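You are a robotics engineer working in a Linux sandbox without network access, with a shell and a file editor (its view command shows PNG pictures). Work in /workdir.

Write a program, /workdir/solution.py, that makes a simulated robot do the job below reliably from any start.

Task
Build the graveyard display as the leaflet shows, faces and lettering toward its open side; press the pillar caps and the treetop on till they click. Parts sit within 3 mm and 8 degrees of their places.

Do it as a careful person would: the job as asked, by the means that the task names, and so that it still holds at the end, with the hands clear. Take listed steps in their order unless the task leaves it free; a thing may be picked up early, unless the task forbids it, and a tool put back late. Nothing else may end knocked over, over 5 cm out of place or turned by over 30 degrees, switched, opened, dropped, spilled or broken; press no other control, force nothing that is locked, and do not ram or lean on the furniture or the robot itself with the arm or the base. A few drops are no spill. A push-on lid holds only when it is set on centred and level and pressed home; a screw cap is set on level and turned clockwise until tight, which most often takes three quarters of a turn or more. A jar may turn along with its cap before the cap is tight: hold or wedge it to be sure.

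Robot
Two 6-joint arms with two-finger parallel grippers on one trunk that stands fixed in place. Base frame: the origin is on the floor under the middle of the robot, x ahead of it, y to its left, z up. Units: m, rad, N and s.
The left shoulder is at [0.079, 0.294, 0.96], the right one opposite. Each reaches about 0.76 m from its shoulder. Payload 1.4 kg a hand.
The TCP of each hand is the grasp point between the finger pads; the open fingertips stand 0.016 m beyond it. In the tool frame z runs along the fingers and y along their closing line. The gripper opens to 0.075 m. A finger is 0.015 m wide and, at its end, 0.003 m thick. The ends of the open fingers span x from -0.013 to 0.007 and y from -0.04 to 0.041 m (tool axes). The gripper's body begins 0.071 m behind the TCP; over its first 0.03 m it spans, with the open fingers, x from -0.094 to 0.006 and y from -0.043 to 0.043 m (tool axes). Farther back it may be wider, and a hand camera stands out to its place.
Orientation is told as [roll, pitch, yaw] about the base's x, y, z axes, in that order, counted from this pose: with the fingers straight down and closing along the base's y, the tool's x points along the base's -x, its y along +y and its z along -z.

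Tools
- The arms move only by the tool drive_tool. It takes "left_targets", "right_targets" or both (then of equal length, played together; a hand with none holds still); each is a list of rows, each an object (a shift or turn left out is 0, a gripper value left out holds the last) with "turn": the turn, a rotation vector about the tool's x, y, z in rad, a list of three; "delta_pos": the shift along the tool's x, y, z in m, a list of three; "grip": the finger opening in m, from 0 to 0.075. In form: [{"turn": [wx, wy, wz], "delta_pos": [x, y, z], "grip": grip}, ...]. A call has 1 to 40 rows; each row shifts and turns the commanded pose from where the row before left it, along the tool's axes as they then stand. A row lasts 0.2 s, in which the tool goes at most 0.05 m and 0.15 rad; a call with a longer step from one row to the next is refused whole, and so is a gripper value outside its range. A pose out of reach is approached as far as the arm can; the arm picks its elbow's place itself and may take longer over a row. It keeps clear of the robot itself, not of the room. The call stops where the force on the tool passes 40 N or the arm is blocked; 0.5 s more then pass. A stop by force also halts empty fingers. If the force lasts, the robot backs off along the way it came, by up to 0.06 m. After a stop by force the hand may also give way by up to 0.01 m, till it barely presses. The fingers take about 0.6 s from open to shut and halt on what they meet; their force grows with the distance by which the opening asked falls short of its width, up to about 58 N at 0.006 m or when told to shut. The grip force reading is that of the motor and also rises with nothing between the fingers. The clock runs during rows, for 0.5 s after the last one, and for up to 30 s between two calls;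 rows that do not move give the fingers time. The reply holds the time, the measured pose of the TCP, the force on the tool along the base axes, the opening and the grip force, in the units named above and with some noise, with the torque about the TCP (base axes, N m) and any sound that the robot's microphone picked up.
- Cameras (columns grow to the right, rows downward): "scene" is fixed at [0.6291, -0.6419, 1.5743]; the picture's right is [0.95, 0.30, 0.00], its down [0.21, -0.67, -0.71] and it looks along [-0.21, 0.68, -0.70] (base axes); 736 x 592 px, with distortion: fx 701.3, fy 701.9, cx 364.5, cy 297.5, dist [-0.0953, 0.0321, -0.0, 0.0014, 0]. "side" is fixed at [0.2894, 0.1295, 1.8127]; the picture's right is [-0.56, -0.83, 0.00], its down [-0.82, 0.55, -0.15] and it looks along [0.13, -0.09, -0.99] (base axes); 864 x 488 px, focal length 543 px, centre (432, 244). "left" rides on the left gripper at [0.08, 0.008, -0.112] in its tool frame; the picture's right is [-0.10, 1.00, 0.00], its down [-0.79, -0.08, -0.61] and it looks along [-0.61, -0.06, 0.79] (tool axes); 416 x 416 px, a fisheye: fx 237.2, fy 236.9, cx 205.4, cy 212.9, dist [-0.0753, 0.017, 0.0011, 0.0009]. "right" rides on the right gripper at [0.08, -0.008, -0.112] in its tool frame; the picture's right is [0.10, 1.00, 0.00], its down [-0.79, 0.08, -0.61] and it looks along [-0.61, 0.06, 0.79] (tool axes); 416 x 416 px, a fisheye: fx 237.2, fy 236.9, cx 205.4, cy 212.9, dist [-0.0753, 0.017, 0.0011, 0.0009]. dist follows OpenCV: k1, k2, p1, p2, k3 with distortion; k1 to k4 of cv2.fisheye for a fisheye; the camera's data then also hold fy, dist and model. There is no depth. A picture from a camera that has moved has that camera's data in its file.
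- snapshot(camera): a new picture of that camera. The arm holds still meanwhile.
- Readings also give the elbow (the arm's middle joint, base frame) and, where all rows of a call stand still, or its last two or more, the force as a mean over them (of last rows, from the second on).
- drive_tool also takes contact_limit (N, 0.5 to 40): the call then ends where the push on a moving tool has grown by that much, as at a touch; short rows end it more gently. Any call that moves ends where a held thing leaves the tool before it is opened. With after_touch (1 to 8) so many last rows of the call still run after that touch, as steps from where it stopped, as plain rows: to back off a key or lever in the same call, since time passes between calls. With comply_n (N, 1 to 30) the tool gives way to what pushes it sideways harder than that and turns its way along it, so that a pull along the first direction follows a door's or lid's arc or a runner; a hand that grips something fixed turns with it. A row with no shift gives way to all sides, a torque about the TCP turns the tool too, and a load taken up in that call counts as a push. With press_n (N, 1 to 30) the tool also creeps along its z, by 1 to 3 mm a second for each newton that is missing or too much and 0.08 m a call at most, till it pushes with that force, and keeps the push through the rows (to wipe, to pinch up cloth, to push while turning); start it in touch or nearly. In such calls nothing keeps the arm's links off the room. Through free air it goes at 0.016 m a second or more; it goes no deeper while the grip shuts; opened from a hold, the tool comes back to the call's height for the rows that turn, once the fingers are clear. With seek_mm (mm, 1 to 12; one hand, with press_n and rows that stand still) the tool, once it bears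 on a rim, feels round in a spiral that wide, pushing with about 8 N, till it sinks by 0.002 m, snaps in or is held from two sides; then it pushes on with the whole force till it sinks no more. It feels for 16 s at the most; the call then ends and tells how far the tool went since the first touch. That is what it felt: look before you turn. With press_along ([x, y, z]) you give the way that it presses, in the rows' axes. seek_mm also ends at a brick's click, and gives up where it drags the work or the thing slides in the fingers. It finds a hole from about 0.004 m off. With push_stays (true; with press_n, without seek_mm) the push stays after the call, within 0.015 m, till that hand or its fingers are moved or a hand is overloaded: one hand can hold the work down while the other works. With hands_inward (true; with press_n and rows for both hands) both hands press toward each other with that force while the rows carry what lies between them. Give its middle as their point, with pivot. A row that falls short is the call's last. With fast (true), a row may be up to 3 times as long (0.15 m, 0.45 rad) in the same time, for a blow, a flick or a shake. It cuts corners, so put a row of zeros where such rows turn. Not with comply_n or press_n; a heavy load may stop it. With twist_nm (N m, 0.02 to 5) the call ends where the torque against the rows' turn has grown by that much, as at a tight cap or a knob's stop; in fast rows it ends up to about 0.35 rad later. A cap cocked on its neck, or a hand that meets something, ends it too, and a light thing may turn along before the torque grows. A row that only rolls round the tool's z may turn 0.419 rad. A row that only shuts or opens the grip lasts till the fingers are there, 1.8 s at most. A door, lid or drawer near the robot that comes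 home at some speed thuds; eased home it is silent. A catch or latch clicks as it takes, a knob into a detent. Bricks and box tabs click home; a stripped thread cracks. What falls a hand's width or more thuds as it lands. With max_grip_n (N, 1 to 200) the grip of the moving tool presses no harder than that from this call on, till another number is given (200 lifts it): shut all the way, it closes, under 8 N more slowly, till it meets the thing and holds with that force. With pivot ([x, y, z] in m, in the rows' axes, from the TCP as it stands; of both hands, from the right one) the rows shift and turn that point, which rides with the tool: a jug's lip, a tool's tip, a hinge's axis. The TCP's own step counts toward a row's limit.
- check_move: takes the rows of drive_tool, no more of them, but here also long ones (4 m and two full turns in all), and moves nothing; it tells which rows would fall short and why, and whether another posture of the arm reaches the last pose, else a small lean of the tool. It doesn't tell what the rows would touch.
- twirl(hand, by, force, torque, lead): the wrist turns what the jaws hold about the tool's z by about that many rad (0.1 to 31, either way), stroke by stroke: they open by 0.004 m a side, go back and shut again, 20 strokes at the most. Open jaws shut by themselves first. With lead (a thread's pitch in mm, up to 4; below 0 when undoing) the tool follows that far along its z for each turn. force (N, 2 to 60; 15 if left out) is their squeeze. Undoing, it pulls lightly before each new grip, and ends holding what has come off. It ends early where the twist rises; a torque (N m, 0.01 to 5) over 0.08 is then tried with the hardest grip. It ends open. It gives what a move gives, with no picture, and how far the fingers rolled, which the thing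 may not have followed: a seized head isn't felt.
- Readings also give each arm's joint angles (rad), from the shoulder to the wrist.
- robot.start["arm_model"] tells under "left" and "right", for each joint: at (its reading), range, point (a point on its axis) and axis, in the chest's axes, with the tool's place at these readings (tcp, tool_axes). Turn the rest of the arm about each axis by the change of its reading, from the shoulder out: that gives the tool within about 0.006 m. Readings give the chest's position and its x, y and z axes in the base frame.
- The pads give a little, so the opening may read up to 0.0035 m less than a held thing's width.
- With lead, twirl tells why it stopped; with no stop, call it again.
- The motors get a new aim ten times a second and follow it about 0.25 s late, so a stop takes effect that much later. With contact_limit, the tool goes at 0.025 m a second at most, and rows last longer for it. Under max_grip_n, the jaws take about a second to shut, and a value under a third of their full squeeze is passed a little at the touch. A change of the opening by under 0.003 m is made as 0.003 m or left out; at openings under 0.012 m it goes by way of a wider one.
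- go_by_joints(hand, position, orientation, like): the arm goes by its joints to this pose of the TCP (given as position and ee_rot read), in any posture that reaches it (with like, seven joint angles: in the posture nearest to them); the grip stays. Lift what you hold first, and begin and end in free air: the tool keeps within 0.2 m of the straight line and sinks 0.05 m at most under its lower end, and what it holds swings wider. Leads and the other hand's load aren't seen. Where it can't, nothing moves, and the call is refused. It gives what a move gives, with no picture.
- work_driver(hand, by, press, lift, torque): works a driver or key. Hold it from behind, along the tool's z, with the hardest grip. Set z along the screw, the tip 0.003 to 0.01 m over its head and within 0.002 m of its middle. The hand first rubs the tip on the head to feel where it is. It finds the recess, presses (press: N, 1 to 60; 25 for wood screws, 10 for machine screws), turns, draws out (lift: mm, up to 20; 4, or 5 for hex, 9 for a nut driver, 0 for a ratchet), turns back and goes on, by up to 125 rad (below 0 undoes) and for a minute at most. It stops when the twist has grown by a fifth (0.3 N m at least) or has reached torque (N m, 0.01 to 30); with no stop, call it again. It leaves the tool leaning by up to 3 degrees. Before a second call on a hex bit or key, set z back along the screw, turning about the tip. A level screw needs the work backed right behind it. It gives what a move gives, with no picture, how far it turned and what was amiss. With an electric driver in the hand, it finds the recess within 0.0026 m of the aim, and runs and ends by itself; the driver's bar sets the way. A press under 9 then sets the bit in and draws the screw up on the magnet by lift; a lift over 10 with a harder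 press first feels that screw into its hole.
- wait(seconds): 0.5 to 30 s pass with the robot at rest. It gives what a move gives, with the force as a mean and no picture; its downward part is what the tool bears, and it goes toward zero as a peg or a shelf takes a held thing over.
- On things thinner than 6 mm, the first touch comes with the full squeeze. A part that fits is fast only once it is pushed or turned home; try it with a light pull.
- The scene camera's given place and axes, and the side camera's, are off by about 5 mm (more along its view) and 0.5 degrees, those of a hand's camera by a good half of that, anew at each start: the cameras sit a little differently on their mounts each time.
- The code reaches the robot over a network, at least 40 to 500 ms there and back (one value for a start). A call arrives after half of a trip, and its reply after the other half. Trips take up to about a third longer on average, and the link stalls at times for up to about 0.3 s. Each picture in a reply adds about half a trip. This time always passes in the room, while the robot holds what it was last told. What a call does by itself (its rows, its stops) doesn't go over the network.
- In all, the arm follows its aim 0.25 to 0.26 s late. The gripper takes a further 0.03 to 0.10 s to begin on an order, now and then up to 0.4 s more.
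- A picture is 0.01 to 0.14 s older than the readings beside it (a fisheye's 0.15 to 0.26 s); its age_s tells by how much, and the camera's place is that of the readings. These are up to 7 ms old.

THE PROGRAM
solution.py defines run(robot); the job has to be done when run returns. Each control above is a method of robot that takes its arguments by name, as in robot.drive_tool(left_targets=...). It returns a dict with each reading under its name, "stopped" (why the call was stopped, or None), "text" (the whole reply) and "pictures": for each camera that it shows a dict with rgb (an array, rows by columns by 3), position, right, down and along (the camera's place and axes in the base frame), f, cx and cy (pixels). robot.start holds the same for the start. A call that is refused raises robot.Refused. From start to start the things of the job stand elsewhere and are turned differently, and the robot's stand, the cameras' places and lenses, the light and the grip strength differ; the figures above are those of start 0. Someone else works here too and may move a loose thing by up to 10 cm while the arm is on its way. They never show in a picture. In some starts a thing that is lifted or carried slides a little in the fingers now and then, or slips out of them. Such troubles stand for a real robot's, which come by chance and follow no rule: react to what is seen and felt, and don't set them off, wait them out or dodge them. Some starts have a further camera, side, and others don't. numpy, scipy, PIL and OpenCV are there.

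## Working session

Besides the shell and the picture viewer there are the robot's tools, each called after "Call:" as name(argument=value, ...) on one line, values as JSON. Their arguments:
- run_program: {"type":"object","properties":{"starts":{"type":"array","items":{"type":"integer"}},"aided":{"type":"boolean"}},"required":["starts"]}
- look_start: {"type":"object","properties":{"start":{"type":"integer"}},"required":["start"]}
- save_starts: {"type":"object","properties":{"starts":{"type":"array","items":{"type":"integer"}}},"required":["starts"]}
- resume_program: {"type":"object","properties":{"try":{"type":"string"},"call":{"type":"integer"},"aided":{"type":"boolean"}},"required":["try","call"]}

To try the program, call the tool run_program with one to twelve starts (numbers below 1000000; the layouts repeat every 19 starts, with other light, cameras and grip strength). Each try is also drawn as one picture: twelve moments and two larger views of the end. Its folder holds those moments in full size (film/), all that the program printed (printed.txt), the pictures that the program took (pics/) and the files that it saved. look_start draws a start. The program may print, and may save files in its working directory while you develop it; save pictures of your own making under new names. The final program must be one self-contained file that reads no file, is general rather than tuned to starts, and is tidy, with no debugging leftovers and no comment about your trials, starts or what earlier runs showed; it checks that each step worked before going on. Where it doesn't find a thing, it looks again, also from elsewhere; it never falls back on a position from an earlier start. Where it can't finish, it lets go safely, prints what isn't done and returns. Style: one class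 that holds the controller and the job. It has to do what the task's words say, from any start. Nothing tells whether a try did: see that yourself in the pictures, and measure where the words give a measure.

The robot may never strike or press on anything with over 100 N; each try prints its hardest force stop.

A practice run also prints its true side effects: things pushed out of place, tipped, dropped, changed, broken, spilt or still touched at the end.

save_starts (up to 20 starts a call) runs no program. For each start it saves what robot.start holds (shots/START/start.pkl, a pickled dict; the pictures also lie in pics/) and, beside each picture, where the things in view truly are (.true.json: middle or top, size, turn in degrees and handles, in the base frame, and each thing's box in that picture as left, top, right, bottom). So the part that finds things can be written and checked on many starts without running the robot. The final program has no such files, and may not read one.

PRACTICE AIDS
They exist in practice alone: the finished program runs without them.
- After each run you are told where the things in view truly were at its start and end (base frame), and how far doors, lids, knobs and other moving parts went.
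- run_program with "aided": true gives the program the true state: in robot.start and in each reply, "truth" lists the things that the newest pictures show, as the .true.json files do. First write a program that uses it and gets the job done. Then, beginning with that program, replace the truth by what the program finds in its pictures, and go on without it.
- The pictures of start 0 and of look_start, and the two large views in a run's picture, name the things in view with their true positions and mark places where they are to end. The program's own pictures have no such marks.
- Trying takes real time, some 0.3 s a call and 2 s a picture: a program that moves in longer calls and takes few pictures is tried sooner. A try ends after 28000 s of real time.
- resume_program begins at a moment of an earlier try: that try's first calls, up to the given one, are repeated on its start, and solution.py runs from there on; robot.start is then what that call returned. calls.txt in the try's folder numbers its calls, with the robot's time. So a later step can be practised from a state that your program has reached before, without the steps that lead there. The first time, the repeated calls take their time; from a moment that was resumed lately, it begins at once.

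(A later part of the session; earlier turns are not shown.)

```bash
cd /workdir && cat src/a_geometry.py src/b_shapes.py src/b_things.py
```

```text
from collections import Counter
from itertools import islice, product
from types import SimpleNamespace as Record

import cv2
import numpy as np
from scipy.linalg import block_diag
from scipy.ndimage import maximum_filter
from scipy.sparse.csgraph import shortest_path
from scipy.spatial import ConvexHull
from scipy.spatial.transform import Rotation

cv2.setNumThreads(1)
MM = 0.001
DEG = np.pi / 180
UNITS = np.array([MM, MM, MM, DEG, DEG, DEG])
UP = np.array([0.0, 0.0, 1.0])


# ---------------------------------------------------------------- rigid motions

def turn(vector):
    return cv2.Rodrigues(np.asarray(vector, float))[0]


def turn_vector(matrix):
    return Rotation.from_matrix(matrix).as_rotvec()


def rot_x(a):
    c, s = np.cos(a), np.sin(a)
    return np.array([[1, 0, 0], [0, c, -s], [0, s, c]])


def rot_y(a):
    c, s = np.cos(a), np.sin(a)
    return np.array([[c, 0, s], [0, 1, 0], [-s, 0, c]])


def rot_z(a):
    c, s = np.cos(a), np.sin(a)
    return np.array([[c, -s, 0], [s, c, 0], [0, 0, 1]])


def pose(position=(0, 0, 0), rotation=None):
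    out = np.eye(4)
    out[:3, 3] = position
    if rotation is not None:
        out[:3, :3] = rotation
    return out


def inverse(a):
    return pose(-a[:3, :3].T @ a[:3, 3], a[:3, :3].T)


def apply(a, points):
    return np.asarray(points) @ a[:3, :3].T + a[:3, 3]


def nudged(a, step):
    """The pose shifted by step[:3] and turned about its own origin by step[3:], in outer axes."""
    return pose(a[:3, 3] + step[:3], turn(step[3:]) @ a[:3, :3])


def difference(a, b):
    """The step that nudges b into a."""
    return np.r_[a[:3, 3] - b[:3, 3], turn_vector(a[:3, :3] @ b[:3, :3].T)]


def shifted(a, shift):
    return pose(a[:3, 3] + shift, a[:3, :3])


def turned_about(a, point, vector):
    rotation = turn(vector)
    return pose(point + rotation @ (a[:3, 3] - point), rotation @ a[:3, :3])


def least_turn(start, end):
    """The rotation vector that takes one direction to another."""
    axis = np.cross(start, end)
    return np.arctan2(norm(axis), np.dot(start, end)) * (axis / norm(axis) if norm(axis) > 1e-9 else np.array([1.0, 0, 0]))


def skew(v):
    return np.array([[0, -v[2], v[1]], [v[2], 0, -v[0]], [-v[1], v[0], 0]])


def norm(v):
    return float(np.linalg.norm(v))


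def wrap(angle, period=2 * np.pi):
    return (angle + period / 2) % period - period / 2


def yaw_of(a):
    return np.arctan2(a[1, 0] - a[0, 1], a[0, 0] + a[1, 1])


def lean_of(a):
    return np.arccos(np.clip(a[2, 2], -1, 1))


# ---------------------------------------------------------------- models (sizes in mm)

# Tones of the paints, less the table's: logarithms of brightness, of red over green and of blue over green.
PAINTS = {
    "table": (0, 0, 0), "grass": (-0.56, -0.025, -0.435), "bare": (-0.6, 0.28, -0.35), "peg": (-0.1, 0.26, -0.36),
    "label": (0.32, 0.16, -0.21), "text": (-0.1, 0.17, -0.21), "stone": (-0.3, 0.105, -0.045),
    "groove": (-0.9, 0.1, -0.045), "ink": (-1.1, 0.12, -0.06), "writing": (-0.6, 0.1, -0.045),
    "iron": (-1.25, 0.13, -0.09), "bark": (-1.15, 0.27, -0.19), "soil": (-1.25, 0.18, -0.2),
    "moss": (-1.15, -0.085, -0.66), "orange": (-0.2, 0.78, -0.87), "yellow": (0.05, 0.24, -1.08),
    "stalk": (-0.9, 0.15, -0.62), "white": (0.25, 0.115, -0.06), "hair": (-0.8, 1.12, -0.14),
    "dress": (-0.95, 0.52, 0.67), "wood": (-0.05, 0.31, -0.38), "hand": (-1.15, 0.13, -0.08),
    "paper": (0.35, 0.13, -0.09), "other": (0, 0.13, -0.09),
}
PAINT_TONES = np.array(list(PAINTS.values()), np.float32)
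CLUTTER = list(PAINTS).index("paper")


def solid(points, paint, holes=()):
    """The convex hull of points, less the solids in holes."""
    points = np.asarray(points, float) * MM
    hull = ConvexHull(points)
    planes = hull.equations[np.sort(np.unique(np.round(hull.equations, 5), axis=0, return_index=True)[1])]
    corners = points[hull.vertices]
    outline = corners
    if np.ptp(points, axis=0).max() > 40 * MM and len(corners) <= 16:
        outline = np.concatenate([(corners[:, None] * k + corners * (1 - k)).reshape(-1, 3) for k in (0.25, 0.5)])
    return Record(normals=planes[:, :3], offsets=-planes[:, 3], corners=corners, outline=outline,
                  triangles=points[hull.simplices], paint=list(PAINTS).index(paint), holes=holes)


def moved(solids, place):
    out = []
    for part in solids:
        normals = part.normals @ place[:3, :3].T
        out.append(Record(normals=normals, offsets=part.offsets + normals @ place[:3, 3],
                          corners=apply(place, part.corners), outline=apply(place, part.outline),
                          triangles=apply(place, part.triangles), paint=part.paint,
                          holes=moved(part.holes, place)))
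    return out


def block(x, y, width, depth, low, high):
    return [(x + i * width / 2, y + j * depth / 2, z) for i in (-1, 1) for j in (-1, 1) for z in (low, high)]


def lathe(profile, x=0.0, y=0.0, sides=20):
    """Points of a body of revolution about z, from (radius, height) pairs."""
    angles = (np.arange(sides) + 0.5) * 2 * np.pi / sides
    grow = 2 / (1 + np.cos(np.pi / sides))
    return [(x + grow * r * np.cos(a), y + grow * r * np.sin(a), z) for r, z in profile for a in angles]


def egg(centre, radii, sides=12):
    rings = (np.arange(sides // 2) + 0.5) * 2 * np.pi / sides
    return np.array(lathe(zip(np.sin(rings), np.cos(rings)), sides=sides)) * np.multiply(radii, 1.02) + centre


def limb(start, end, start_radius, end_radius, sides=8):
    axis = np.subtract(end, start)
    onto = Rotation.align_vectors([axis], [UP])[0].as_matrix()
    profile = [(0.6 * start_radius, -0.6 * start_radius), (start_radius, 0), (end_radius, norm(axis)),
               (0.6 * end_radius, norm(axis) + 0.6 * end_radius)]
    return np.array(lathe(profile, sides=sides)) @ onto.T + start


def model(solids):
    """Solids gathered into one shape, with tables over all their faces."""
    normals, paints = [], []
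    for part in solids:
        for piece, sign in [(part, 1)] + [(hole, -1) for hole in part.holes]:
            piece.first = len(paints)
            normals.append(sign * piece.normals)
            paints += [piece.paint] * len(piece.normals)
    corners = np.concatenate([part.corners for part in solids])
    low, high = corners.min(0), corners.max(0)
    steps = np.linspace(0, 1, 5 if norm(high - low) > 0.1 else 2)
    frame = low + (high - low) * np.stack(np.meshgrid(steps, steps, steps), -1).reshape(-1, 3)
    return Record(solids=solids, normals=np.concatenate(normals), paints=np.array(paints), low=low, high=high,
                  frame=frame, corners=corners, radius=norm(high - low) / 2, middle=(low + high) / 2)


def thinned(points, spacing):
    return points[np.unique(np.round(points / spacing), axis=0, return_index=True)[1]]


def skin(shape, spacing):
    """Points all over the outside of a shape."""
    points = [shape.corners]
    for triangle in np.concatenate([part.triangles for part in shape.solids]):
        count = int(np.ptp(triangle, axis=0).max() / (0.7 * spacing)) + 1
        if count > 1:
            i, j = np.triu_indices(count + 1)
            points.append(np.stack([i, j - i, count - j], 1) @ triangle / count)
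    return thinned(np.concatenate(points), spacing)


def dotted(shape, count):
    """Dots spread evenly over the outside of a shape, each with its paint and its patch's area as a normal."""
    triangles = np.concatenate([part.triangles for part in shape.solids])
    owners = np.repeat(np.arange(len(shape.solids)), [len(part.triangles) for part in shape.solids])
    normals = np.cross(triangles[:, 1] - triangles[:, 0], triangles[:, 2] - triangles[:, 0]) / 2
    areas = np.linalg.norm(normals, axis=1)
    chosen = np.searchsorted(np.cumsum(areas), (np.arange(count) + 0.5) / count * areas.sum())
    a, b = np.outer([0.7549, 0.5698], np.arange(count) + 0.5) % 1
    points = np.einsum("kn,nkj->nj", [1 - np.sqrt(a), np.sqrt(a) * b, np.sqrt(a) * (1 - b)], triangles[chosen])
    normals, owners = normals[chosen] / areas[chosen, None], owners[chosen]
    middles = np.array([part.corners.mean(0) for part in shape.solids])
    normals *= np.sign(np.sum(normals * (points - middles[owners]), 1))[:, None]
    paints = np.array([part.paint for part in shape.solids])[owners]
    for hole in [hole for part in shape.solids for hole in part.holes]:
        paints[depth_outside([hole], points) < 0] = hole.paint
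    kept = depth_outside(shape.solids, points + 1e-5 * normals) > 0
    return Record(points=points[kept].T.astype(np.float32), paints=paints[kept], middle=shape.middle,
                  normals=(normals[kept].T * areas.sum() / count).astype(np.float32))


def depth_outside(solids, points):
    """How far each point lies outside the nearest of the solids (a little less near their edges)."""
    return np.min([(part.normals @ points.T - part.offsets[:, None]).max(0) for part in solids], 0)


PEGS = np.array([(-38, -2), (-36, -42), (6, -46), (42, -6)])


def plinth_shape():
    pockets = [block(i * 68, j * 68, 18.8, 18.8, 4, 18) for i in (-1, 1) for j in (-1, 1)]
    pockets += [block(4, 38, 31, 10.8, 4, 18), block(42, 38, 13, 8.8, 4, 18), block(4, 4, 25.2, 33.2, 4, 18),
                lathe([(8.5, 4), (8.5, 18)], -36, 36)]
    return model([solid(block(0, 0, 168, 168, 0, 16), "grass", [solid(pocket, "bare") for pocket in pockets]),
                  solid(block(0, -74, 84.3, 13.3, 15, 16.3), "label"), solid(block(0, -74, 77, 5.5, 15, 16.35), "text")]
                 + [solid(lathe([(2.7, 15), (2.7, 25.2), (2, 27)], x, y, 12), "peg") for x, y in PEGS])


def pillar_shape():
    grooves = [solid(block(s * 10.1, 0, 10, 5.2, 11.8, 70), "groove") for s in (-1, 1)]
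    grooves += [solid(block(0, s * 10.1, 5.2, 10, 11.8, 70), "groove") for s in (-1, 1)]
    return model([solid(block(0, 0, 18, 18, 0, 10.6), "stone"),
                  solid(block(0, 0, 17.7, 17.7, 9.6, 57.2), "stone", grooves),
                  solid(lathe([(4.3, 56), (4.3, 61.3), (1.9, 64.3)], sides=10), "stone")])


def cap_shape():
    return model([solid(lathe([(11.5, 0), (11.7, 5), (11.3, 7.4), (3, 8.8)], sides=16), "stone",
                        [solid(lathe([(4.2, -3), (4.2, 7)], sides=10), "groove")]),
                  solid(egg((0, 0, 16), (6.65, 6.65, 6.5)), "stone")])


def headstone_shape():
    outline = [(15 * np.cos(a), 39.7 + 14.9 * np.sin(a)) for a in np.linspace(0, np.pi, 9)] + [(15, 0), (-15, 0)]
    return model([solid([(x, y, z) for x, z in outline for y in (-5, 5)], "stone"),
                  solid(block(0, -5, 21, 0.2, 37.3, 44.4), "writing")])


def cross_shape():
    return model([solid(block(0, 0, 12, 8, 0, 57.5), "stone"), solid(block(0, 0, 28, 8, 37, 46), "stone")])


def trunk_shape():
    return model([solid(lathe([(7.6, 0), (7.6, 13.6), (6, 61.4)], sides=14), "bark"),
                  solid(lathe([(2.8, 60), (2.8, 68.3), (0.8, 71)], sides=10), "bark")])


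def treetop_shape():
    boughs = [[(-3.7, 1.2, 13.5), (-9.6, 7.8, 28.4), (-9.8, 10.3, 33.9), (-16.3, 12, 47.2)],
              [(5.9, 4.1, 16.9), (11.4, 6.1, 26.4), (15.5, 6.4, 35.1), (20.3, 10.3, 42.7)],
              [(0.6, -3.9, 15.7), (1.4, -9.7, 23.1), (-1.4, -12.9, 33.5), (0.5, -19.4, 41.5)]]
    twigs = [[(-10.5, 5.4, 25.8), (-17.3, 2.4, 28.9), (-21.9, 1, 35.7)], [(-10, 9, 32.6), (-4.8, 10.2, 38.4), (0.7, 12, 47.8)],
             [(14.8, 5, 31.9), (11.5, 0, 39.9), (11.4, -3.3, 47.8)], [(-1.5, -11.9, 35), (-3.7, -8.6, 39), (-7.1, -5, 48.4)],
             [(0.1, -9.5, 24.7), (8.7, -15.7, 28.7), (12.5, -19, 35.3)]]
    solids = [solid(lathe([(8.2, 0), (8.5, 3.5), (8.4, 12.3), (3.6, 20.6)], sides=14), "bark",
                    [solid(lathe([(3.8, -3), (3.8, 10)], sides=10), "soil")])]
    for lines, radii in ((boughs, (3.2, 2.7, 1.95, 0.95)), (twigs, (1.6, 1.2, 0.55))):
        solids += [solid(limb(line[i], line[i + 1], radii[i], radii[i + 1], 6), "bark")
                   for line in lines for i in range(len(line) - 1)]
    return model(solids)


def mound_shape():
    moss = np.array(lathe([(1, 20.5), (1, 24), (0.71, 26.5)], sides=12)) * (12, 16.1, 1)
    return model([solid(block(0, 0, 23.8, 32, 0, 21.5), "soil"), solid(moss, "moss")])


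def pumpkin_shape(paint, radii, height, top):
    profile = zip(radii, np.array([0, 0.13, 0.36, 0.6, 0.85, 1]) * height)
    return model([solid(lathe(profile, sides=14), paint),
                  solid(lathe([(2.6, height - 2), (1.6, top)], sides=6), "stalk")])


def ghost_shape():
    sheet = solid(lathe([(11.8, 0), (9.7, 27), (8.8, 33), (6.5, 37), (3.5, 39)], sides=16), "white")
    eyes = [solid(egg((s * 3.85, -8.3, 28.9), (1.7, 1.2, 2.2), 6), "ink") for s in (-1, 1)]
    return model([sheet, solid(egg((0, -9.5, 21.9), (1.8, 1.2, 2.5), 6), "ink")] + eyes)


def doll_shape():
    solids = [solid(lathe([(11, 0), (11.5, 3), (10.4, 11), (7.3, 20.5)], sides=14), "dress"),
              solid(egg((0, -0.2, 32.1), (10.5, 10.5, 10.5)), "white"),
              solid(egg((0, 0, 0), (13.3, 12.8, 9.1)) @ rot_x(-0.75).T + (0, 4.5, 35.9), "hair"),
              solid(lathe([(10.5, 21), (9.5, 24)], sides=10), "white"),
              solid(egg((0, -10.6, 32.9), (1.5, 1, 1.3), 6), "hair")]
    for s in (-1, 1):
        solids += [solid(limb((s * 9.6, -1.4, 17.7), (s * 10.5, -7.4, 9.4), 2.3, 2.3, 6), "white"),
                   solid(limb((s * 5.8, -6, 4.2), (s * 7.9, -16, 3.9), 3.1, 3.1, 6), "white"),
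                   solid(egg((s * 8, -17, 4.6), (3.1, 2.6, 4.6), 6), "ink"),
                   solid(egg((s * 3.9, -9, 35.3), (1.3, 1, 1.3), 6), "ink")]
    return model(solids)


def fence_shape():
    solids = [solid(block(s * 59.7, 0, 5.6, 3.6, 0, 44), "iron") for s in (-1, 1)]
    solids += [solid(block(0, 0, 123, 4, low, high), "iron") for low, high in ((4, 8), (30, 33.3))]
    for x in np.arange(-5, 6) * 9.83:
        solids += [solid(block(x, 0, 1.9, 1.9, 4, 39.2), "iron"),
                   solid(block(x, 0, 3.9, 1.9, 39, 39.2) + [(x, 0, 44)], "iron")]
    return model(solids)


def rack_shape():
    slots = [solid(block(0, k * 38.2, 128, 5.6, 4, 30), "bare") for k in (-1, 0, 1)]
    return model([solid(block(0, 0, 142.6, 107.4, 0, 14.6), "wood", slots)])


def stand_shape():
    slots = [block(-51.9, 0, 31.4, 11, 4, 30), block(7.5, 0, 14, 9, 4, 30), lathe([(8.7, 4), (8.7, 30)], 61.8, 0, 14)]
    return model([solid(block(0, 0, 156, 40, 0, 13), "wood", [solid(slot, "bare") for slot in slots])])


def leaflet_shape(x=0.0, y=0.0):
    """A leaning card on its easel, from the middle of its foot."""
    card = [(x + i * 210, y + j + 99 * k, 280 * k) for i in (-1, 1) for j in (0, 3) for k in (0, 1)]
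    return model([solid(card, "paper"), solid(block(x, y + 68, 420, 130, 0, 3) + card[1::2], "other")])


def bench_shape():
    """The table, the wall and the other kit, from the middle of the fence rack."""
    return model([solid(block(500, -2, 1250, 500, -30, 0), "table"), solid(block(500, 455, 2400, 400, -100, 900), "other"),
                  solid(block(533.5, -102.5, 47, 195, 0, 14), "wood"), solid(block(533, -125, 22, 130, 14, 32), "other"),
                  solid(lathe([(4, 14), (4, 95)], 533, -18, 6), "wood"), solid(egg((533, -18, 106), (19, 19, 23), 8), "other"),
                  solid(block(840, -95, 520, 270, 0, 35), "other"), solid(block(840, -40, 400, 110, 0, 90), "other")]
                 + leaflet_shape(740, 110).solids)


def hand_shape(side, gap):
    """The two fingers and their slides, in the tool's frame."""
    def section(z, outer, far, inner):
        return [(x, y, z) for x in (6.3, far) for y in (inner, outer)]

    def slab(x0, x1, y0, y1, z0, z1):
        return [(x, y, z) for x in (x0, x1) for y in (y0, y1) for z in (z0, z1)]

    def finger(points, s):
        return solid([(x, side * s * (gap / MM / 2 + y), z) for x, y, z in points], "hand")

    solids = []
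    knuckle = section(-4.3, 5.3, -20.9, 0.6)
    for s, upper in ((1, section(-51.3, 24, -59.5, 3.2) + section(-70.7, 24.5, -75.5, 4.2)),
                     (-1, section(-55.1, 25.8, -62.6, 3.4) + section(-62.7, 25.3, -68.9, 3.8))):
        solids += [finger(section(15.5, 2.75, -4.8, 0.4) + section(9.3, 4.5, -10.9, 0.5) + knuckle, s),
                   finger(knuckle + upper, s)]
    return model(solids + [finger(slab(7, -12, -34.6, 5, -64.5, -70.7), 1), finger(slab(7, -12, -34.6, -6, -70.7, -78), 1),
                           finger(slab(-80, 0, 4, 24.5, -70.7, -66.7), 1)])


PALM = model([solid(block(-40, 0, 96, 92, -99, -73), "hand"), solid(lathe([(33, -95), (33, -170)], -44, 0, 12), "hand")])


BEAM = model([solid(block(60, 0, 270, 900, 815, 900), "hand"), solid(lathe([(45, 900), (45, 1900)], 10, 0, 8), "hand")])
BENCH = bench_shape()
FURNITURE = model(bench_shape().solids[1:])
OPEN_TABLE = model([solid(block(700, 0, 1000, 2000, 710, 740), "table")])
TABLE = 0.74
ROUND = 24
X, Y, Z = np.eye(3)


def make_kind(name, shape, turns, pinches=(), rests=(), rights=0, bulk=None, rough=0.2, vivid=1.0, face=()):
    """turns: in how many yaws it looks the same. pinches: middle, yaw of the closing line (None for any) and width.

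    rests: what points up when it lies on the table. rights: from what lean, in degrees, it falls upright.
    rough: by how many mm the model is off. vivid: how well its paints stand out from the table.
    face: marks that tell its front, as dark spots, plain spots beside them, their normal and their contrast."""
    rests = [np.array(up) / norm(up) for up in (Z, *rests)]
    return Record(name=name, shape=shape, turns=turns, pinches=pinches, rights=rights, bulk=bulk or shape, grasps=None,
                  rough=rough * MM, vivid=vivid, face=face, rests=rests, usual=rests[name == "treetop"],
                  points=skin(bulk or shape, 0.006),
                  dots=dotted(shape, 240 if shape.radius < 0.06 else 900))


def upright_pinches(heights, yaw, width):
    return [((0, 0, z), yaw, width) for z in heights]


KINDS = {kind.name: kind for kind in [
    make_kind("plinth", plinth_shape(), 1, [((*(a + b) / 2, 24), np.arctan2(*(b - a)[::-1]) / DEG, norm(b - a) + 5.4)
                                            for a, b in zip(PEGS, PEGS[1:])], rough=0.08),
    make_kind("rack", rack_shape(), 2), make_kind("stand", stand_shape(), 1), make_kind("leaflet", leaflet_shape(), 1),
    make_kind("yellow pumpkin", pumpkin_shape("yellow", (7.5, 9.8, 11.3, 11.2, 9.2, 5), 18.3, 23.6), ROUND,
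              upright_pinches([8], None, 23), [X, (1, 0, -1)], 20, rough=0.4),
    make_kind("orange pumpkin", pumpkin_shape("orange", (8, 12.3, 14.7, 14.6, 12, 5), 23.5, 28.8), ROUND,
              upright_pinches([11], None, 30), [X, (1, 0, -1)], 20, rough=0.4),
    make_kind("mound", mound_shape(), 2, upright_pinches([10, 19.5], 0, 24) + upright_pinches([10, 19.5], 90, 32),
              [X, Y, -Z], 20, rough=0.3),
    make_kind("cross", cross_shape(), 2, upright_pinches([26, 41, 51], 90, 8) + upright_pinches([26, 53], 0, 12)
              + [((0, y, 41.5), 0, 28) for y in (0, -3, 3)], [Y]),
    make_kind("headstone", headstone_shape(), 1, upright_pinches([28, 42], 90, 10) + upright_pinches([22], 0, 30)
              + [((0, y, 34), 0, 30) for y in (0, -3, 3)],
              [X, -X, Y, -Y], face=[([(x, -5, z) for x in np.arange(-9, 10, 1.5) for z in (38.5, 41, 43.5)],
                                     [(x, -5, z) for x in np.arange(-8, 9, 2) for z in (21, 24, 47.5)], -Y, 0.16)]),
    make_kind("doll", doll_shape(), 1, upright_pinches([15.5], None, 22), [X, -X, -Y, (0, 1, 0.2)],
              bulk=model([solid(lathe([(11.5, 0), (11.5, 20), (10, 38), (5, 45)], sides=16), "dress"),
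                          solid(block(0, -10, 21, 16, 0, 7), "white")]), rough=0.5, vivid=0.5),
    make_kind("ghost", ghost_shape(), 1, upright_pinches([12, 20], None, 22), [X, -X, Y, -Y], rough=0.4,
              face=[([(x, y, z)], [(0.9 * x, 0.9 * y, z + 4.5), (x, y, z - 4.5), (x - 3.8, y + 1, z), (x + 3.8, y + 1, z)],
                     np.array([x, y, 2]) / norm([x, y, 2]), 0.6)
                    for x, y, z in ((-3.85, -8.9, 28.9), (3.85, -8.9, 28.9), (0, -10.3, 21.9))]),
    make_kind("trunk", trunk_shape(), ROUND, upright_pinches([26, 40, 54], None, 14), [X]),
    make_kind("pillar", pillar_shape(), 4, upright_pinches([24, 37, 49], 0, 18), [X]),
    make_kind("fence", fence_shape(), 2, [((x, 0, z), 90, 4) for x in (0, -30, 30) for z in (32, 38)], [Y],
              bulk=model([solid(block(0, 0, 125, 4, 0, 44), "iron")]), rough=0.12),
    make_kind("cap", cap_shape(), ROUND, upright_pinches([7], None, 23.4), [X, (0.9, 0, -0.42)], 30),
    make_kind("treetop", treetop_shape(), 1, upright_pinches([6], None, 17),
              [(-0.06, -0.99, 0.1), (0.89, 0.44, 0.1), (-0.8, 0.6, 0.1)], rough=0.4)]}


def make_seat(name, kind, x, y, z, depth, yaw=0, on=(), base="plinth"):
    """A place for a part on a base: how deep the part goes in, and the seats whose parts carry it."""
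    return Record(name=name, kind=KINDS[kind], place=pose(np.array([x, y, z]) * MM, rot_z(yaw * DEG)),
                  depth=depth * MM, on=on, base=base, clicks=kind in ("cap", "treetop"))


CORNERS = {"back left": (-68, 68), "back right": (68, 68), "front left": (-68, -68), "front right": (68, -68)}
SEATS = [make_seat(kind, kind, x, y, z, 12 if z == 4 else 11) for kind, x, y, z in (
    ("yellow pumpkin", -36, -42, 16), ("orange pumpkin", 42, -6, 16), ("mound", 4, 4, 4), ("cross", 42, 38, 4),
    ("headstone", 4, 38, 4), ("doll", 6, -46, 16), ("ghost", -38, -2, 16), ("trunk", -36, 36, 4))]
SEATS += [make_seat(corner + " pillar", "pillar", x, y, 4, 12) for corner, (x, y) in CORNERS.items()]
SEATS += [make_seat("back fence", "fence", 0, 68, 16, 45.5, 0, ("back left pillar", "back right pillar")),
          make_seat("left fence", "fence", -68, 0, 16, 45.5, 90, ("front left pillar", "back left pillar")),
          make_seat("right fence", "fence", 68, 0, 16, 45.5, 90, ("front right pillar", "back right pillar"))]
SEATS += [make_seat(corner + " cap", "cap", x, y, 61.5, 7.2, 0, (corner + " pillar",)) for corner, (x, y) in CORNERS.items()]
SEATS += [make_seat("treetop", "treetop", -36, 36, 65.4, 9.6, 0, ("trunk",))]

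SLOTS = [make_seat(f"slot {k + 2}", "fence", 0, k * 38.2, 4, 10.6, base="rack") for k in (-1, 0, 1)]
SLOTS += [make_seat(kind + " slot", kind, x, 0, 4, 9, base="stand") for kind, x in (("headstone", -51.9), ("cross", 7.5), ("trunk", 61.8))]

RACK_PLAY = np.array([1.5, 0.5, 0, 2, 0, 0.2])
STAND_ON_BENCH = pose((0.3885, 0.003, 0))
LANDMARKS = dotted(model([solid(block(215, -85, 680, 330, -1, 0), "table"), BENCH.solids[2]] + KINDS["rack"].shape.solids
                         + moved(KINDS["stand"].shape.solids, STAND_ON_BENCH)), 2400)
LEAFLET_FOOT = dotted(model([solid([(i * 210, j + 35 * k, 99 * k) for i in (-1, 1) for j in (0, 1) for k in (0, 1)], "paper")]), 1500)
```

```bash
cd /workdir && cat src/c_vision.py src/c_vision2.py
```

```text
# ---------------------------------------------------------------- cameras

SUBPIXELS = np.array([[0.125, -0.375], [0.375, 0.125], [-0.125, 0.375], [-0.375, -0.125]])
LUMA = np.array([0.299, 0.587, 0.114], np.float32)
HUE_BLUR = 1.15
STRESS_HUE = (2.2 * np.eye(3) - 1.2 * LUMA).astype(np.float32)


def project(lens, x, y, z):
    """Columns and rows of points given in the frame of a fisheye camera."""
    k = lens.dist
    radius = np.sqrt(x * x + y * y) + 1e-12
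    angle = np.minimum(np.arctan2(radius, z), 1.7)
    a2 = angle * angle
    scale = angle * (1 + a2 * (k[0] + a2 * (k[1] + a2 * (k[2] + a2 * k[3])))) / radius
    return lens.fx * x * scale + lens.cx, lens.fy * y * scale + lens.cy


def to_pixels(lens, points):
    return np.stack(project(lens, *np.moveaxis(points, -1, 0)), -1)


def to_rays(lens, pixels):
    """Unit rays, in the camera's frame, through pixels."""
    x, y = (pixels[..., 0] - lens.cx) / lens.fx, (pixels[..., 1] - lens.cy) / lens.fy
    k = lens.dist
    radius = np.hypot(x, y) + 1e-12
    angle = radius
    for _ in range(8):
        a2 = angle * angle
        angle = radius / (1 + a2 * (k[0] + a2 * (k[1] + a2 * (k[2] + a2 * k[3]))))
    return np.stack([np.sin(angle) * x / radius, np.sin(angle) * y / radius, np.cos(angle)], -1)


def make_lens(picture):
    height, width = picture["rgb"].shape[:2]
    lens = Record(fx=float(picture["f"]), fy=float(picture["fy"]), cx=float(picture["cx"]) - 0.5,
                  cy=float(picture["cy"]) - 0.5, dist=[float(k) for k in picture["dist"]], width=width, height=height,
                  blur=0.6)
    grid = np.stack(np.meshgrid(np.arange(width), np.arange(height)), -1)
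    lens.centre_rays = to_rays(lens, grid).astype(np.float32)
    lens.rays = np.empty((3, 4, height, width), np.float32)
    for i, offset in enumerate(SUBPIXELS):
        lens.rays[:, i] = np.moveaxis(to_rays(lens, grid + offset), -1, 0)
    along_u, along_v = np.gradient(lens.centre_rays, axis=1), np.gradient(lens.centre_rays, axis=0)
    area = np.sum(np.cross(along_u, along_v) * lens.centre_rays, -1, keepdims=True)
    lens.du = np.cross(along_v, lens.centre_rays) / area
    lens.dv = np.cross(lens.centre_rays, along_u) / area
    lens.usable = np.hypot(grid[..., 0] - lens.cx, grid[..., 1] - lens.cy) < 0.555 * width
    return lens


def given_pose(picture):
    u, _, vt = np.linalg.svd(np.array([picture["right"], picture["down"], picture["along"]], float).T)
    return pose(picture["position"], u @ vt)


def pixel_box(lens, points, margin, within=None):
    """Left, top, right and bottom of the pixels that points in the camera's frame cover, or None."""
    pixels = to_pixels(lens, points)
    within = within or (0, 0, lens.width, lens.height)
    low, high = pixels.min(0) - margin, pixels.max(0) + margin + 1
    box = (max(int(low[0]), within[0]), max(int(low[1]), within[1]),
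           min(int(high[0]), within[2]), min(int(high[1]), within[3]))
    return box if box[2] > box[0] and box[3] > box[1] and points[:, 2].max() > 0.01 else None


# ---------------------------------------------------------------- drawing models

def pierce(part, place, rays):
    """Nearness (1 / distance) at which rays enter and leave a convex solid; low bits hold the face."""
    if rays[0].size * len(part.normals) > 2e6:
        halves = [pierce(part, place, half) for half in np.array_split(rays, 2, axis=2)]
        return [np.concatenate(layers, 1) for layers in zip(*halves)]
    normals = part.normals @ place[:3, :3].T
    gaps = part.offsets + normals @ place[:3, 3]
    gaps[np.abs(gaps) < 1e-7] = 1e-7
    order = np.argsort(gaps > 0, kind="stable").astype(np.int32)
    facing = int(np.sum(gaps < 0))
    nearness = (normals / gaps[:, None])[order].astype(np.float32) @ rays.reshape(3, -1)
    bits = nearness.view(np.int32)
    bits &= ~255
    bits |= order[:, None]
    shape = rays.shape[1:]
    enter = bits[:facing].min(0) if facing else np.zeros(bits.shape[1], np.int32)
    return enter.reshape(shape), np.maximum(bits[facing:].max(0), 0).reshape(shape)


def draw(lens, bodies, box, fine=True):
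    """Nearness and face number (0 for none) that each subpixel in the box sees of the bodies."""
    samples = slice(0, 4 if fine else 1)
    size = (samples.stop, box[3] - box[1], box[2] - box[0])
    nearest, faces = np.zeros(size, np.int32), np.zeros(size, np.int32)
    first = 1
    for body in bodies:
        shape, place = body.shape, body.place
        if pixel_box(lens, apply(place, shape.frame), 3, box):
            for part in shape.solids:
                own = pixel_box(lens, apply(place, part.outline), 1.5, box)
                if not own:
                    continue
                enter, leave = pierce(part, place, lens.rays[:, samples, own[1]:own[3], own[0]:own[2]])
                face = (enter & 255) + (first + part.first)
                for hole in part.holes:
                    cut = pixel_box(lens, apply(place, hole.outline), 1.5, own)
                    if cut:
                        start, end = pierce(hole, place, lens.rays[:, samples, cut[1]:cut[3], cut[0]:cut[2]])
                        area = np.s_[:, cut[1] - own[1]:cut[3] - own[1], cut[0] - own[0]:cut[2] - own[0]]
                        through = (start >= enter[area]) & (end < enter[area])
                        np.copyto(enter[area], end, where=through)
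                        np.copyto(face[area], (end & 255) + (first + hole.first), where=through)
                area = np.s_[:, own[1] - box[1]:own[3] - box[1], own[0] - box[0]:own[2] - box[0]]
                seen = (enter > leave) & (enter > nearest[area])
                np.copyto(nearest[area], enter, where=seen)
                np.copyto(faces[area], face, where=seen)
        first += len(shape.normals)
    return nearest.view(np.float32), faces


def blurred(image, sigma):
    return cv2.GaussianBlur(image, (0, 0), sigma, borderType=cv2.BORDER_REPLICATE)


def as_filmed(image, sigma):
    """The image as a camera with this blur gives it; cameras blur hue more than brightness."""
    hue = blurred(image, np.hypot(sigma, HUE_BLUR))
    return hue + (blurred(image @ LUMA, sigma) - hue @ LUMA)[..., None]


def smoothed(image, sigma):
    size = 2 * int(1.2 * sigma) + 1
    for _ in range(2):
        image = cv2.blur(image, (size, size), borderType=cv2.BORDER_REPLICATE)
    return image


def make_palette(bodies, view):
    """Starting colours of all faces: paint, lit from above, in the camera's cast."""
    up = view.pose[2, :3]
    owner = np.concatenate([[0]] + [np.full(len(b.shape.normals), i + 1) for i, b in enumerate(bodies)])
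    paint = np.concatenate([[0]] + [b.shape.paints for b in bodies])
    rise = np.concatenate([[1.0]] + [b.shape.normals @ (b.place[:3, :3].T @ up) for b in bodies])
    return Record(owner=owner, group=owner * len(PAINTS) + paint, count=len(bodies) + 1,
                  base=(paint_colours(view.table)[paint] * (0.76 + 0.24 * rise[:, None])).astype(np.float32),
                  shade=np.zeros(len(owner)), tint=np.zeros(((len(bodies) + 1) * len(PAINTS), 3)), light=None)


def imitate(image, usable, faces, palette, sigma, reach, rounds, freedom=1.0):
    """Paint the drawn faces so that they look like the image. Returns the painting and pixel weights.

    Faces get their own brightness, paints their own tint, every body a smooth field of light, and
    the background a smooth field of colour."""
    count, (height, width) = palette.count, faces.shape[1:]
    owners = palette.owner[faces]
    present = np.flatnonzero(np.bincount(owners.ravel(), minlength=count))
    cover = {k: (owners == k).mean(0, dtype=np.float32) for k in present}
    spread = {k: blurred(cover[k], sigma) for k in present}
    lookup = owners * (height * width) + np.arange(height * width).reshape(height, width)
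    scale = 3.0 + 0.05 * blurred(image, 2.0).sum(-1) / 3
    fresh = palette.light is None
    if fresh:
        palette.light = np.ones((count, height, width), np.float32)
        pure = (spread[0] ** 6 if 0 in spread else 0) * usable + np.float32(1e-6)
        wide = smoothed(image * pure[..., None], 3 * reach) / smoothed(pure, 3 * reach)[..., None]
        palette.ground = ((smoothed(image * pure[..., None], reach) + 0.02 * wide)
                          / (smoothed(pure, reach) + 0.02)[..., None])
    for step in range(rounds + 1):
        colours = palette.base * np.exp(palette.shade[:, None] + palette.tint[palette.group]).astype(np.float32)
        colours[0] = 0
        light = palette.light.ravel()[lookup]
        painting = (colours.take(faces, 0) * light[..., None]).mean(0)
        if 0 in cover:
            painting += cover[0][..., None] * palette.ground
        painting = as_filmed(painting, sigma)
        error = image - painting
        stressed = cv2.transform(error, STRESS_HUE)
        misfit = np.einsum("ijk,ijk->ij", stressed, stressed) / (3 * scale * scale)
        weight = usable / (1 + misfit / (40.0 if fresh and step < 2 else 6.0))
        if step == rounds:
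            return Record(painting=painting, error=stressed, weight=weight / (scale * scale), misfit=misfit,
                          spread=spread)
        bright = painting.sum(-1) + 12
        ratio = np.clip(error.sum(-1) / bright, -0.7, 1.0)
        if 0 in cover:
            share = weight * spread[0] ** 2
            palette.ground += (smoothed(error * share[..., None], reach)
                               / (smoothed(share, reach) + 0.02)[..., None])
        for k in present[present > 0]:
            share = weight * spread[k] ** 2
            if fresh and step == 0:
                change = np.sum(share * ratio * bright) / (np.sum(share * bright) + 1)
            else:
                change = 0.6 * smoothed(share * ratio, reach) / (smoothed(share, reach) + 0.05)
            palette.light[k] *= 1 + change
        if fresh and step == 0:
            continue
        seen, group = faces[0].ravel(), palette.group[faces[0]].ravel()
        share = (weight * bright / bright.mean()).ravel()
        stiff = 3.0 / freedom
        palette.shade += 0.6 * ((np.bincount(seen, share * ratio.ravel(), len(colours)) - stiff * palette.shade)
                                / (np.bincount(seen, share, len(colours)) + stiff))
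        hue = ((error - ratio[..., None] * painting) * (3 / bright[..., None])).reshape(-1, 3)
        total = np.bincount(group, share, len(palette.tint))
        stiff = (5.0 + 0.15 * total) / freedom
        for c in range(3):
            palette.tint[:, c] += ((np.bincount(group, share * hue[:, c], len(total)) - stiff * palette.tint[:, c])
                                   / (total + stiff))


def pose_equations(lens, box, nearness, faces, palette, copy, index, origin):
    """Normal equations for the nudge of one body that makes the painting more like the image."""
    kernel = np.ones((5, 5), np.uint8)
    own = palette.owner[faces] == index + 1
    mine = cv2.dilate(np.where(own, nearness, 0).max(0), kernel)
    others = cv2.dilate(np.where(own, 0, nearness).max(0), kernel)
    painting = cv2.transform(copy.painting, STRESS_HUE)
    slope_u = cv2.Sobel(painting, cv2.CV_32F, 1, 0, ksize=1, scale=0.5, borderType=cv2.BORDER_REPLICATE)
    slope_v = cv2.Sobel(painting, cv2.CV_32F, 0, 1, ksize=1, scale=0.5, borderType=cv2.BORDER_REPLICATE)
    sharp = np.einsum("ijk,ijk->ij", slope_u, slope_u) + np.einsum("ijk,ijk->ij", slope_v, slope_v)
    rows, columns = np.nonzero((mine > 0) & (mine >= others) & (sharp * copy.weight > 0.05))
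    at = (rows + box[1], columns + box[0])
    near = mine[rows, columns, None]
    arm = lens.centre_rays[at] / near - origin
    pull = -(slope_u[rows, columns, :, None] * lens.du[at][:, None]
             + slope_v[rows, columns, :, None] * lens.dv[at][:, None]) * near[..., None]
    jacobian = np.concatenate([pull, np.cross(arm[:, None], pull)], -1).reshape(-1, 6)
    weighted = jacobian * np.repeat(copy.weight[rows, columns], 3)[:, None]
    return weighted.T @ jacobian, weighted.T @ copy.error[rows, columns].ravel()


def match(view, bodies, box, levels):
    """Nudge the bodies that have a prior (mean pose and information) until their drawing fits the view.

    levels lists the extra blur of each round, in pixels. Each such body gets its evidence."""
    lens = view.lens
    area = np.s_[box[1]:box[3], box[0]:box[2]]
    sharp = view.image[area]
    usable = view.usable[area].astype(np.float32)
    palette = make_palette(bodies, view)
    for extra in levels:
        image = blurred(sharp, extra) if extra else sharp
        nearness, faces = draw(lens, bodies, box, fine=extra < 1.2)
        copy = imitate(image, usable, faces, palette, np.hypot(lens.blur, extra), 3.0 + 3 * extra,
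                       3 if palette.light is None else 1, freedom=1 / (1 + extra * extra))
        for index, body in enumerate(bodies):
            if body.prior is None:
                continue
            normal, pull = pose_equations(lens, box, nearness, faces, palette, copy, index, body.place[:3, 3])
            trust = 0.05 / (1 + extra)
            keep = np.linalg.inv(np.eye(6) + 0.7 * trust * normal @ body.roughness(body.place))
            information = 0.35 * trust * (keep @ normal + normal @ keep.T)
            body.evidence = Record(place=body.place, information=information, pull=trust * keep @ pull)
            mean, firmness = body.prior
            step = np.linalg.solve(information + firmness, body.evidence.pull + firmness @ difference(mean, body.place))
            limit = (1.5 + 1.5 * extra) * norm(body.place[:3, 3]) / lens.fx
            moved = norm(np.cross(step[:3], body.place[:3, 3])) / norm(body.place[:3, 3])
            body.place = nudged(body.place, step * min(1.0, limit / (moved + 0.5 * body.shape.radius * norm(step[3:]) + 1e-9)))
    copy.faces, copy.palette, copy.box = faces, palette, box
    return copy


def model_spread(thing, place):
    """Covariance of the error that a thing's imperfect model leaves in its fitted pose."""
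    middle = apply(place, thing.shape.middle)
    rough, radius = thing.kind.rough, thing.shape.radius
    spread = np.diag([(0.8 * rough) ** 2] * 3 + [(2 * rough / radius) ** 2] * 3)
    spread[:3, :3] += np.outer(middle, middle) * (3 * rough / radius) ** 2
    if thing.kind.turns == ROUND:
        spread[3:, 3:] += np.outer(place[:3, 2], place[:3, 2]) * 100
    if thing.kind.name == "fence":
        near_post = min(apply(place, [(-0.06, 0, 0.022), (0.06, 0, 0.022)]), key=norm)
        edge_on = np.exp(-(place[:3, 1] @ middle / norm(middle) / 0.3) ** 2)
        swing = lever(middle - near_post)[:, 3:] @ place[:3, 1] * 0.3 * edge_on
        spread += np.outer(swing, swing)
    back = lever(place[:3, 3] - middle)
    return back @ spread @ back.T


def sighting(origin, frame, place, information, pull=np.zeros(6)):
    """Evidence on a frame's pose as seen from origin, taken at a pose near the true one."""
    return Record(origin=origin, frame=frame, place=place, information=information, pull=pull)


# ---------------------------------------------------------------- telling things by their paint and outline

HUE_SPREADS = (np.hypot(0.018, 0.23 * np.linalg.norm(PAINT_TONES[:, 1:], axis=1))
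               + 0.09 * np.maximum(-PAINT_TONES[:, 0] - 0.7, 0))
MARKS = np.array([paint in ("text", "groove", "ink", "writing", "iron", "bark") for paint in PAINTS], np.float32)
PLAIN = np.array([paint in ("table", "wood", "label") for paint in PAINTS], np.float32)


def tones_of(image):
    logs = np.log(blurred(image, 0.9) + 4)
    return np.stack([np.log(blurred(image @ LUMA, 0.6) + 4), logs[..., 0] - logs[..., 1], logs[..., 2] - logs[..., 1]], -1)


def table_tone(image, usable):
    """The tone of the table's top: the bluest of the large bright patches in a view of it."""
    tones = tones_of(image)[usable]
    tones = tones[tones[:, 0] > np.percentile(tones[:, 0], 35)]
    tone = tones[np.argsort(tones[:, 2] - tones[:, 1])[int(0.93 * len(tones))]]
    for _ in range(5):
        tone = np.median(tones[np.linalg.norm(tones[:, 1:] - tone[1:], axis=1) < 0.04], 0)
    return tone


def paint_colours(table):
    """The colours of all paints in a camera that gives the table this tone."""
    tones = PAINT_TONES + table
    colours = np.exp(np.c_[tones[:, 1], np.zeros(len(tones)), tones[:, 2]])
    return colours * (np.exp(tones[:, 0]) / (colours @ LUMA))[:, None] - 4


def traits_of(image, table):
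    """For each pixel: its tone less that of the table nearby, how much it looks like part of a thin dark mark,
    and how far an edge may have smeared its hue."""
    tones = tones_of(image) - table
    light = np.ascontiguousarray(tones[..., 0])
    dip = np.clip((cv2.morphologyEx(light, cv2.MORPH_BLACKHAT, np.ones((9, 9))) - 0.1) / 0.25, 0, 1)
    edge = blurred(cv2.morphologyEx(light, cv2.MORPH_GRADIENT, np.ones((3, 3))), 1.0)
    bare = ((np.hypot(tones[..., 1], tones[..., 2]) < 0.03) & (edge < 0.15) & (light > -1)).astype(np.float32)
    tones[..., 0] -= smoothed(light * bare, 14) / (smoothed(bare, 14) + 0.02)
    return np.dstack([tones, dip, 0.2 * np.maximum(edge - 0.08, 0)]).reshape(-1, 5).astype(np.float16)


def likeness(traits, paints, rise=1.0):
    """How well pixels agree with paints on faces that look upward by rise: from 0 to 1."""
    traits = traits.astype(np.float32)
    off = traits[..., :3] - PAINT_TONES[paints]
    light = off[..., 0] - 0.27 * (rise - 1)
    distance = ((light * np.where(light > 0, 4.5, 2.4 + 4 * PLAIN[paints])) ** 2
                + (off[..., 1] ** 2 + off[..., 2] ** 2) / (HUE_SPREADS[paints] ** 2 + traits[..., 4] ** 2))
    alike = 1 / (1 + (distance / 6) ** 2)
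    return alike + traits[..., 3] * (MARKS[paints] * (1 - alike) - PLAIN[paints] * alike)


def expect(view, bodies, afresh=True):
    """Note in a view how near the bodies are at each pixel, and how well they or the table account for it."""
    if afresh:
        view.explained = np.maximum(view.bare, np.float32(0.75))
        view.nearness = np.where(view.usable, np.float32(0), np.float32(1e3)).ravel()
    nearness, faces = (layer.ravel() for layer in draw(view.lens, bodies, (0, 0, view.lens.width, view.lens.height), False))
    pixels = np.flatnonzero(nearness > view.nearness)
    paints = np.concatenate([body.shape.paints for body in bodies])[faces[pixels] - 1]
    rises = np.concatenate([body.shape.normals @ (view.pose @ body.place)[2, :3] for body in bodies])[faces[pixels] - 1]
    known = np.flatnonzero((paints > 0) & (paints < CLUTTER))
    fitting = np.where(paints >= CLUTTER, np.float32(0.75), np.float32(0))
    fitting[known] = likeness(view.traits[pixels[known]], paints[known], rises[known])
    view.explained[pixels] = np.maximum(fitting, view.bare[pixels])
    view.nearness[pixels] = nearness[pixels]


def glimpse(view, points):
    """The pixel numbers of points (x, y and z tables in the camera's frame), their distances, and which are in sight."""
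    columns, rows = project(view.lens, *points)
    distances = np.sqrt(points[0] ** 2 + points[1] ** 2 + points[2] ** 2)
    inside = (columns > 0) & (columns < view.lens.width - 1) & (rows > 0) & (rows < view.lens.height - 1)
    pixels = np.where(inside, (rows + 0.5).astype(np.int32) * view.lens.width + (columns + 0.5).astype(np.int32), 0)
    return pixels, distances, inside & ((distances - 5 * MM) * view.nearness[pixels] < 1)


def support(views, dots, places):
    """For each pose of a shape: how many pixels it accounts for better than the known scene does, less those
    that it accounts for worse; how many it covers; and how many of these have its paint."""
    if len(places) * len(dots.paints) > 2e5:
        return np.hstack([support(views, dots, half) for half in np.array_split(places, 2)])
    totals = np.zeros((3, len(places)))
    rises = places[:, 2, :3].astype(np.float32) @ (dots.normals / np.linalg.norm(dots.normals, axis=0))
    for view in views:
        seen = np.moveaxis((inverse(view.pose) @ places)[:, :3], 1, 0).astype(np.float32)
        points = seen[..., :3] @ dots.points + seen[..., 3:]
        facing = -np.sum(points * (seen[..., :3] @ dots.normals), 0)
        owners, numbers = np.nonzero(facing > 0)
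        pixels, distances, clear = glimpse(view, points[:, owners, numbers])
        owners, numbers, pixels = owners[clear], numbers[clear], pixels[clear]
        areas = facing[owners, numbers] * view.lens.fx ** 2 / distances[clear] ** 3
        alike = likeness(view.traits[pixels], dots.paints[numbers], rises[owners, numbers])
        alike = np.where(dots.paints[numbers] >= CLUTTER, 0.75 * (1 - view.bare[pixels]), alike)
        explained = view.explained[pixels]
        for total, share in zip(totals, (alike - explained - 0.3 * (1 - alike) * (1 - explained), 1, alike)):
            total += np.bincount(owners, areas * share, len(places))
    return totals


def climb(views, dots, places, spread, chance, tries=14, rounds=8):
    """Move each pose to where the views support it best, by shrinking random steps about the shape's middle.

    The first steps are random mixtures of the rows of spread."""
    for scale in np.geomspace(1, 0.15, rounds):
        steps = scale * chance.normal(size=(len(places), tries, len(spread))) @ spread
        steps[:, 0] = 0
        turns = Rotation.from_rotvec(steps[..., 3:].reshape(-1, 3)).as_matrix().reshape(len(places), tries, 3, 3)
        trials = np.repeat(places[:, None], tries, 1)
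        trials[..., :3, :3] = turns @ trials[..., :3, :3]
        trials[..., :3, 3] += steps[..., :3] + (places[:, None, :3, :3] - trials[..., :3, :3]) @ dots.middle
        gains = support(views, dots, trials.reshape(-1, 4, 4))[0].reshape(len(places), tries)
        places = trials[np.arange(len(places)), gains.argmax(1)]
    return places


def sliding(shift, spin):
    """Steps on a level floor, of so many mm and degrees."""
    return tumbling(shift, spin)[[0, 1, 5]]


def tumbling(shift, spin):
    """Steps in all directions, of so many mm and degrees."""
    return np.diag(np.repeat([shift, spin], 3) * UNITS)


def best_of(views, dots, places, count):
    """The poses that the views support best."""
    return places[np.argsort(-support(views, dots, places)[0])[:count]]


def best_turned(views, kind, place, chance):
    """The best supported of the poses that a part can take on the same spot by turning on its floor."""
    views = sorted(views, key=lambda view: -support([view], kind.dots, place[None])[1, 0])[:7]
    spins = np.arange(0, 360 / (kind.turns if lean_of(place) < 10 * DEG else 1), 30) * DEG
    places = np.array([turned_about(place, apply(place, kind.shape.middle), Z * spin) for spin in spins])
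    places = best_of(views, kind.dots, climb(views, kind.dots, places, sliding(3, 10), chance, 12, 5), 3)
    return best_of(views, kind.dots, climb(views, kind.dots, places, sliding(1.5, 7), chance, 20), 1)[0]


GROUND_RISE = 5 * MM
GROUND_COLUMNS = len(np.arange(-0.122, 0.56, 0.003))
HEIGHT_CELLS = 200
SIGHT_STEPS = np.array([20, 30, 42, 56, 75, 100, 130, 170, 220]) * MM
SIDES = np.array([rot_z(yaw * DEG) @ rot_y(-40 * DEG) @ X for yaw in range(0, 360, 45)])
JITTERS = np.array([pose((x, y, 0)) for x, y in product((-1.8 * MM, 0, 1.8 * MM), repeat=2)])


def height_cells(points):
    cells = np.clip(((points[..., :2] + (0, 0.7)) / 0.007).astype(int), 0, HEIGHT_CELLS - 1)
    return cells[..., 0], cells[..., 1]


FACE_SPINS = np.array([pose(rotation=rot_z(spin)) for spin in np.arange(0, 360, 5) * DEG])


def face_evidence(view, kind, places):
    """For each pose of a thing: how much the view speaks for the marks of its face being where that pose has them."""
    evidence = np.zeros(len(places))
    seen = np.moveaxis((inverse(view.pose) @ places)[:, :3], 1, 0)
    for marks, plain, normal, contrast in kind.face:
        points = seen[..., :3] @ (np.r_[marks, plain].T * MM) + seen[..., 3:]
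        pixels, distances, clear = glimpse(view, points)
        light = view.traits[pixels, 0].astype(float)
        darker = np.median(light[:, len(marks):], 1) - light[:, :len(marks)].mean(1)
        facing = -np.sum(points[..., 0] * (seen[..., :3] @ normal), 0) / distances[:, 0]
        weight = clear.all(1) * np.clip(2 * facing - 0.4, 0, 1) * np.minimum(0.22 / distances[:, 0], 1) ** 2
        evidence += weight * np.clip(darker / contrast - 0.5, -0.5, 1) / len(kind.face)
    return evidence
```

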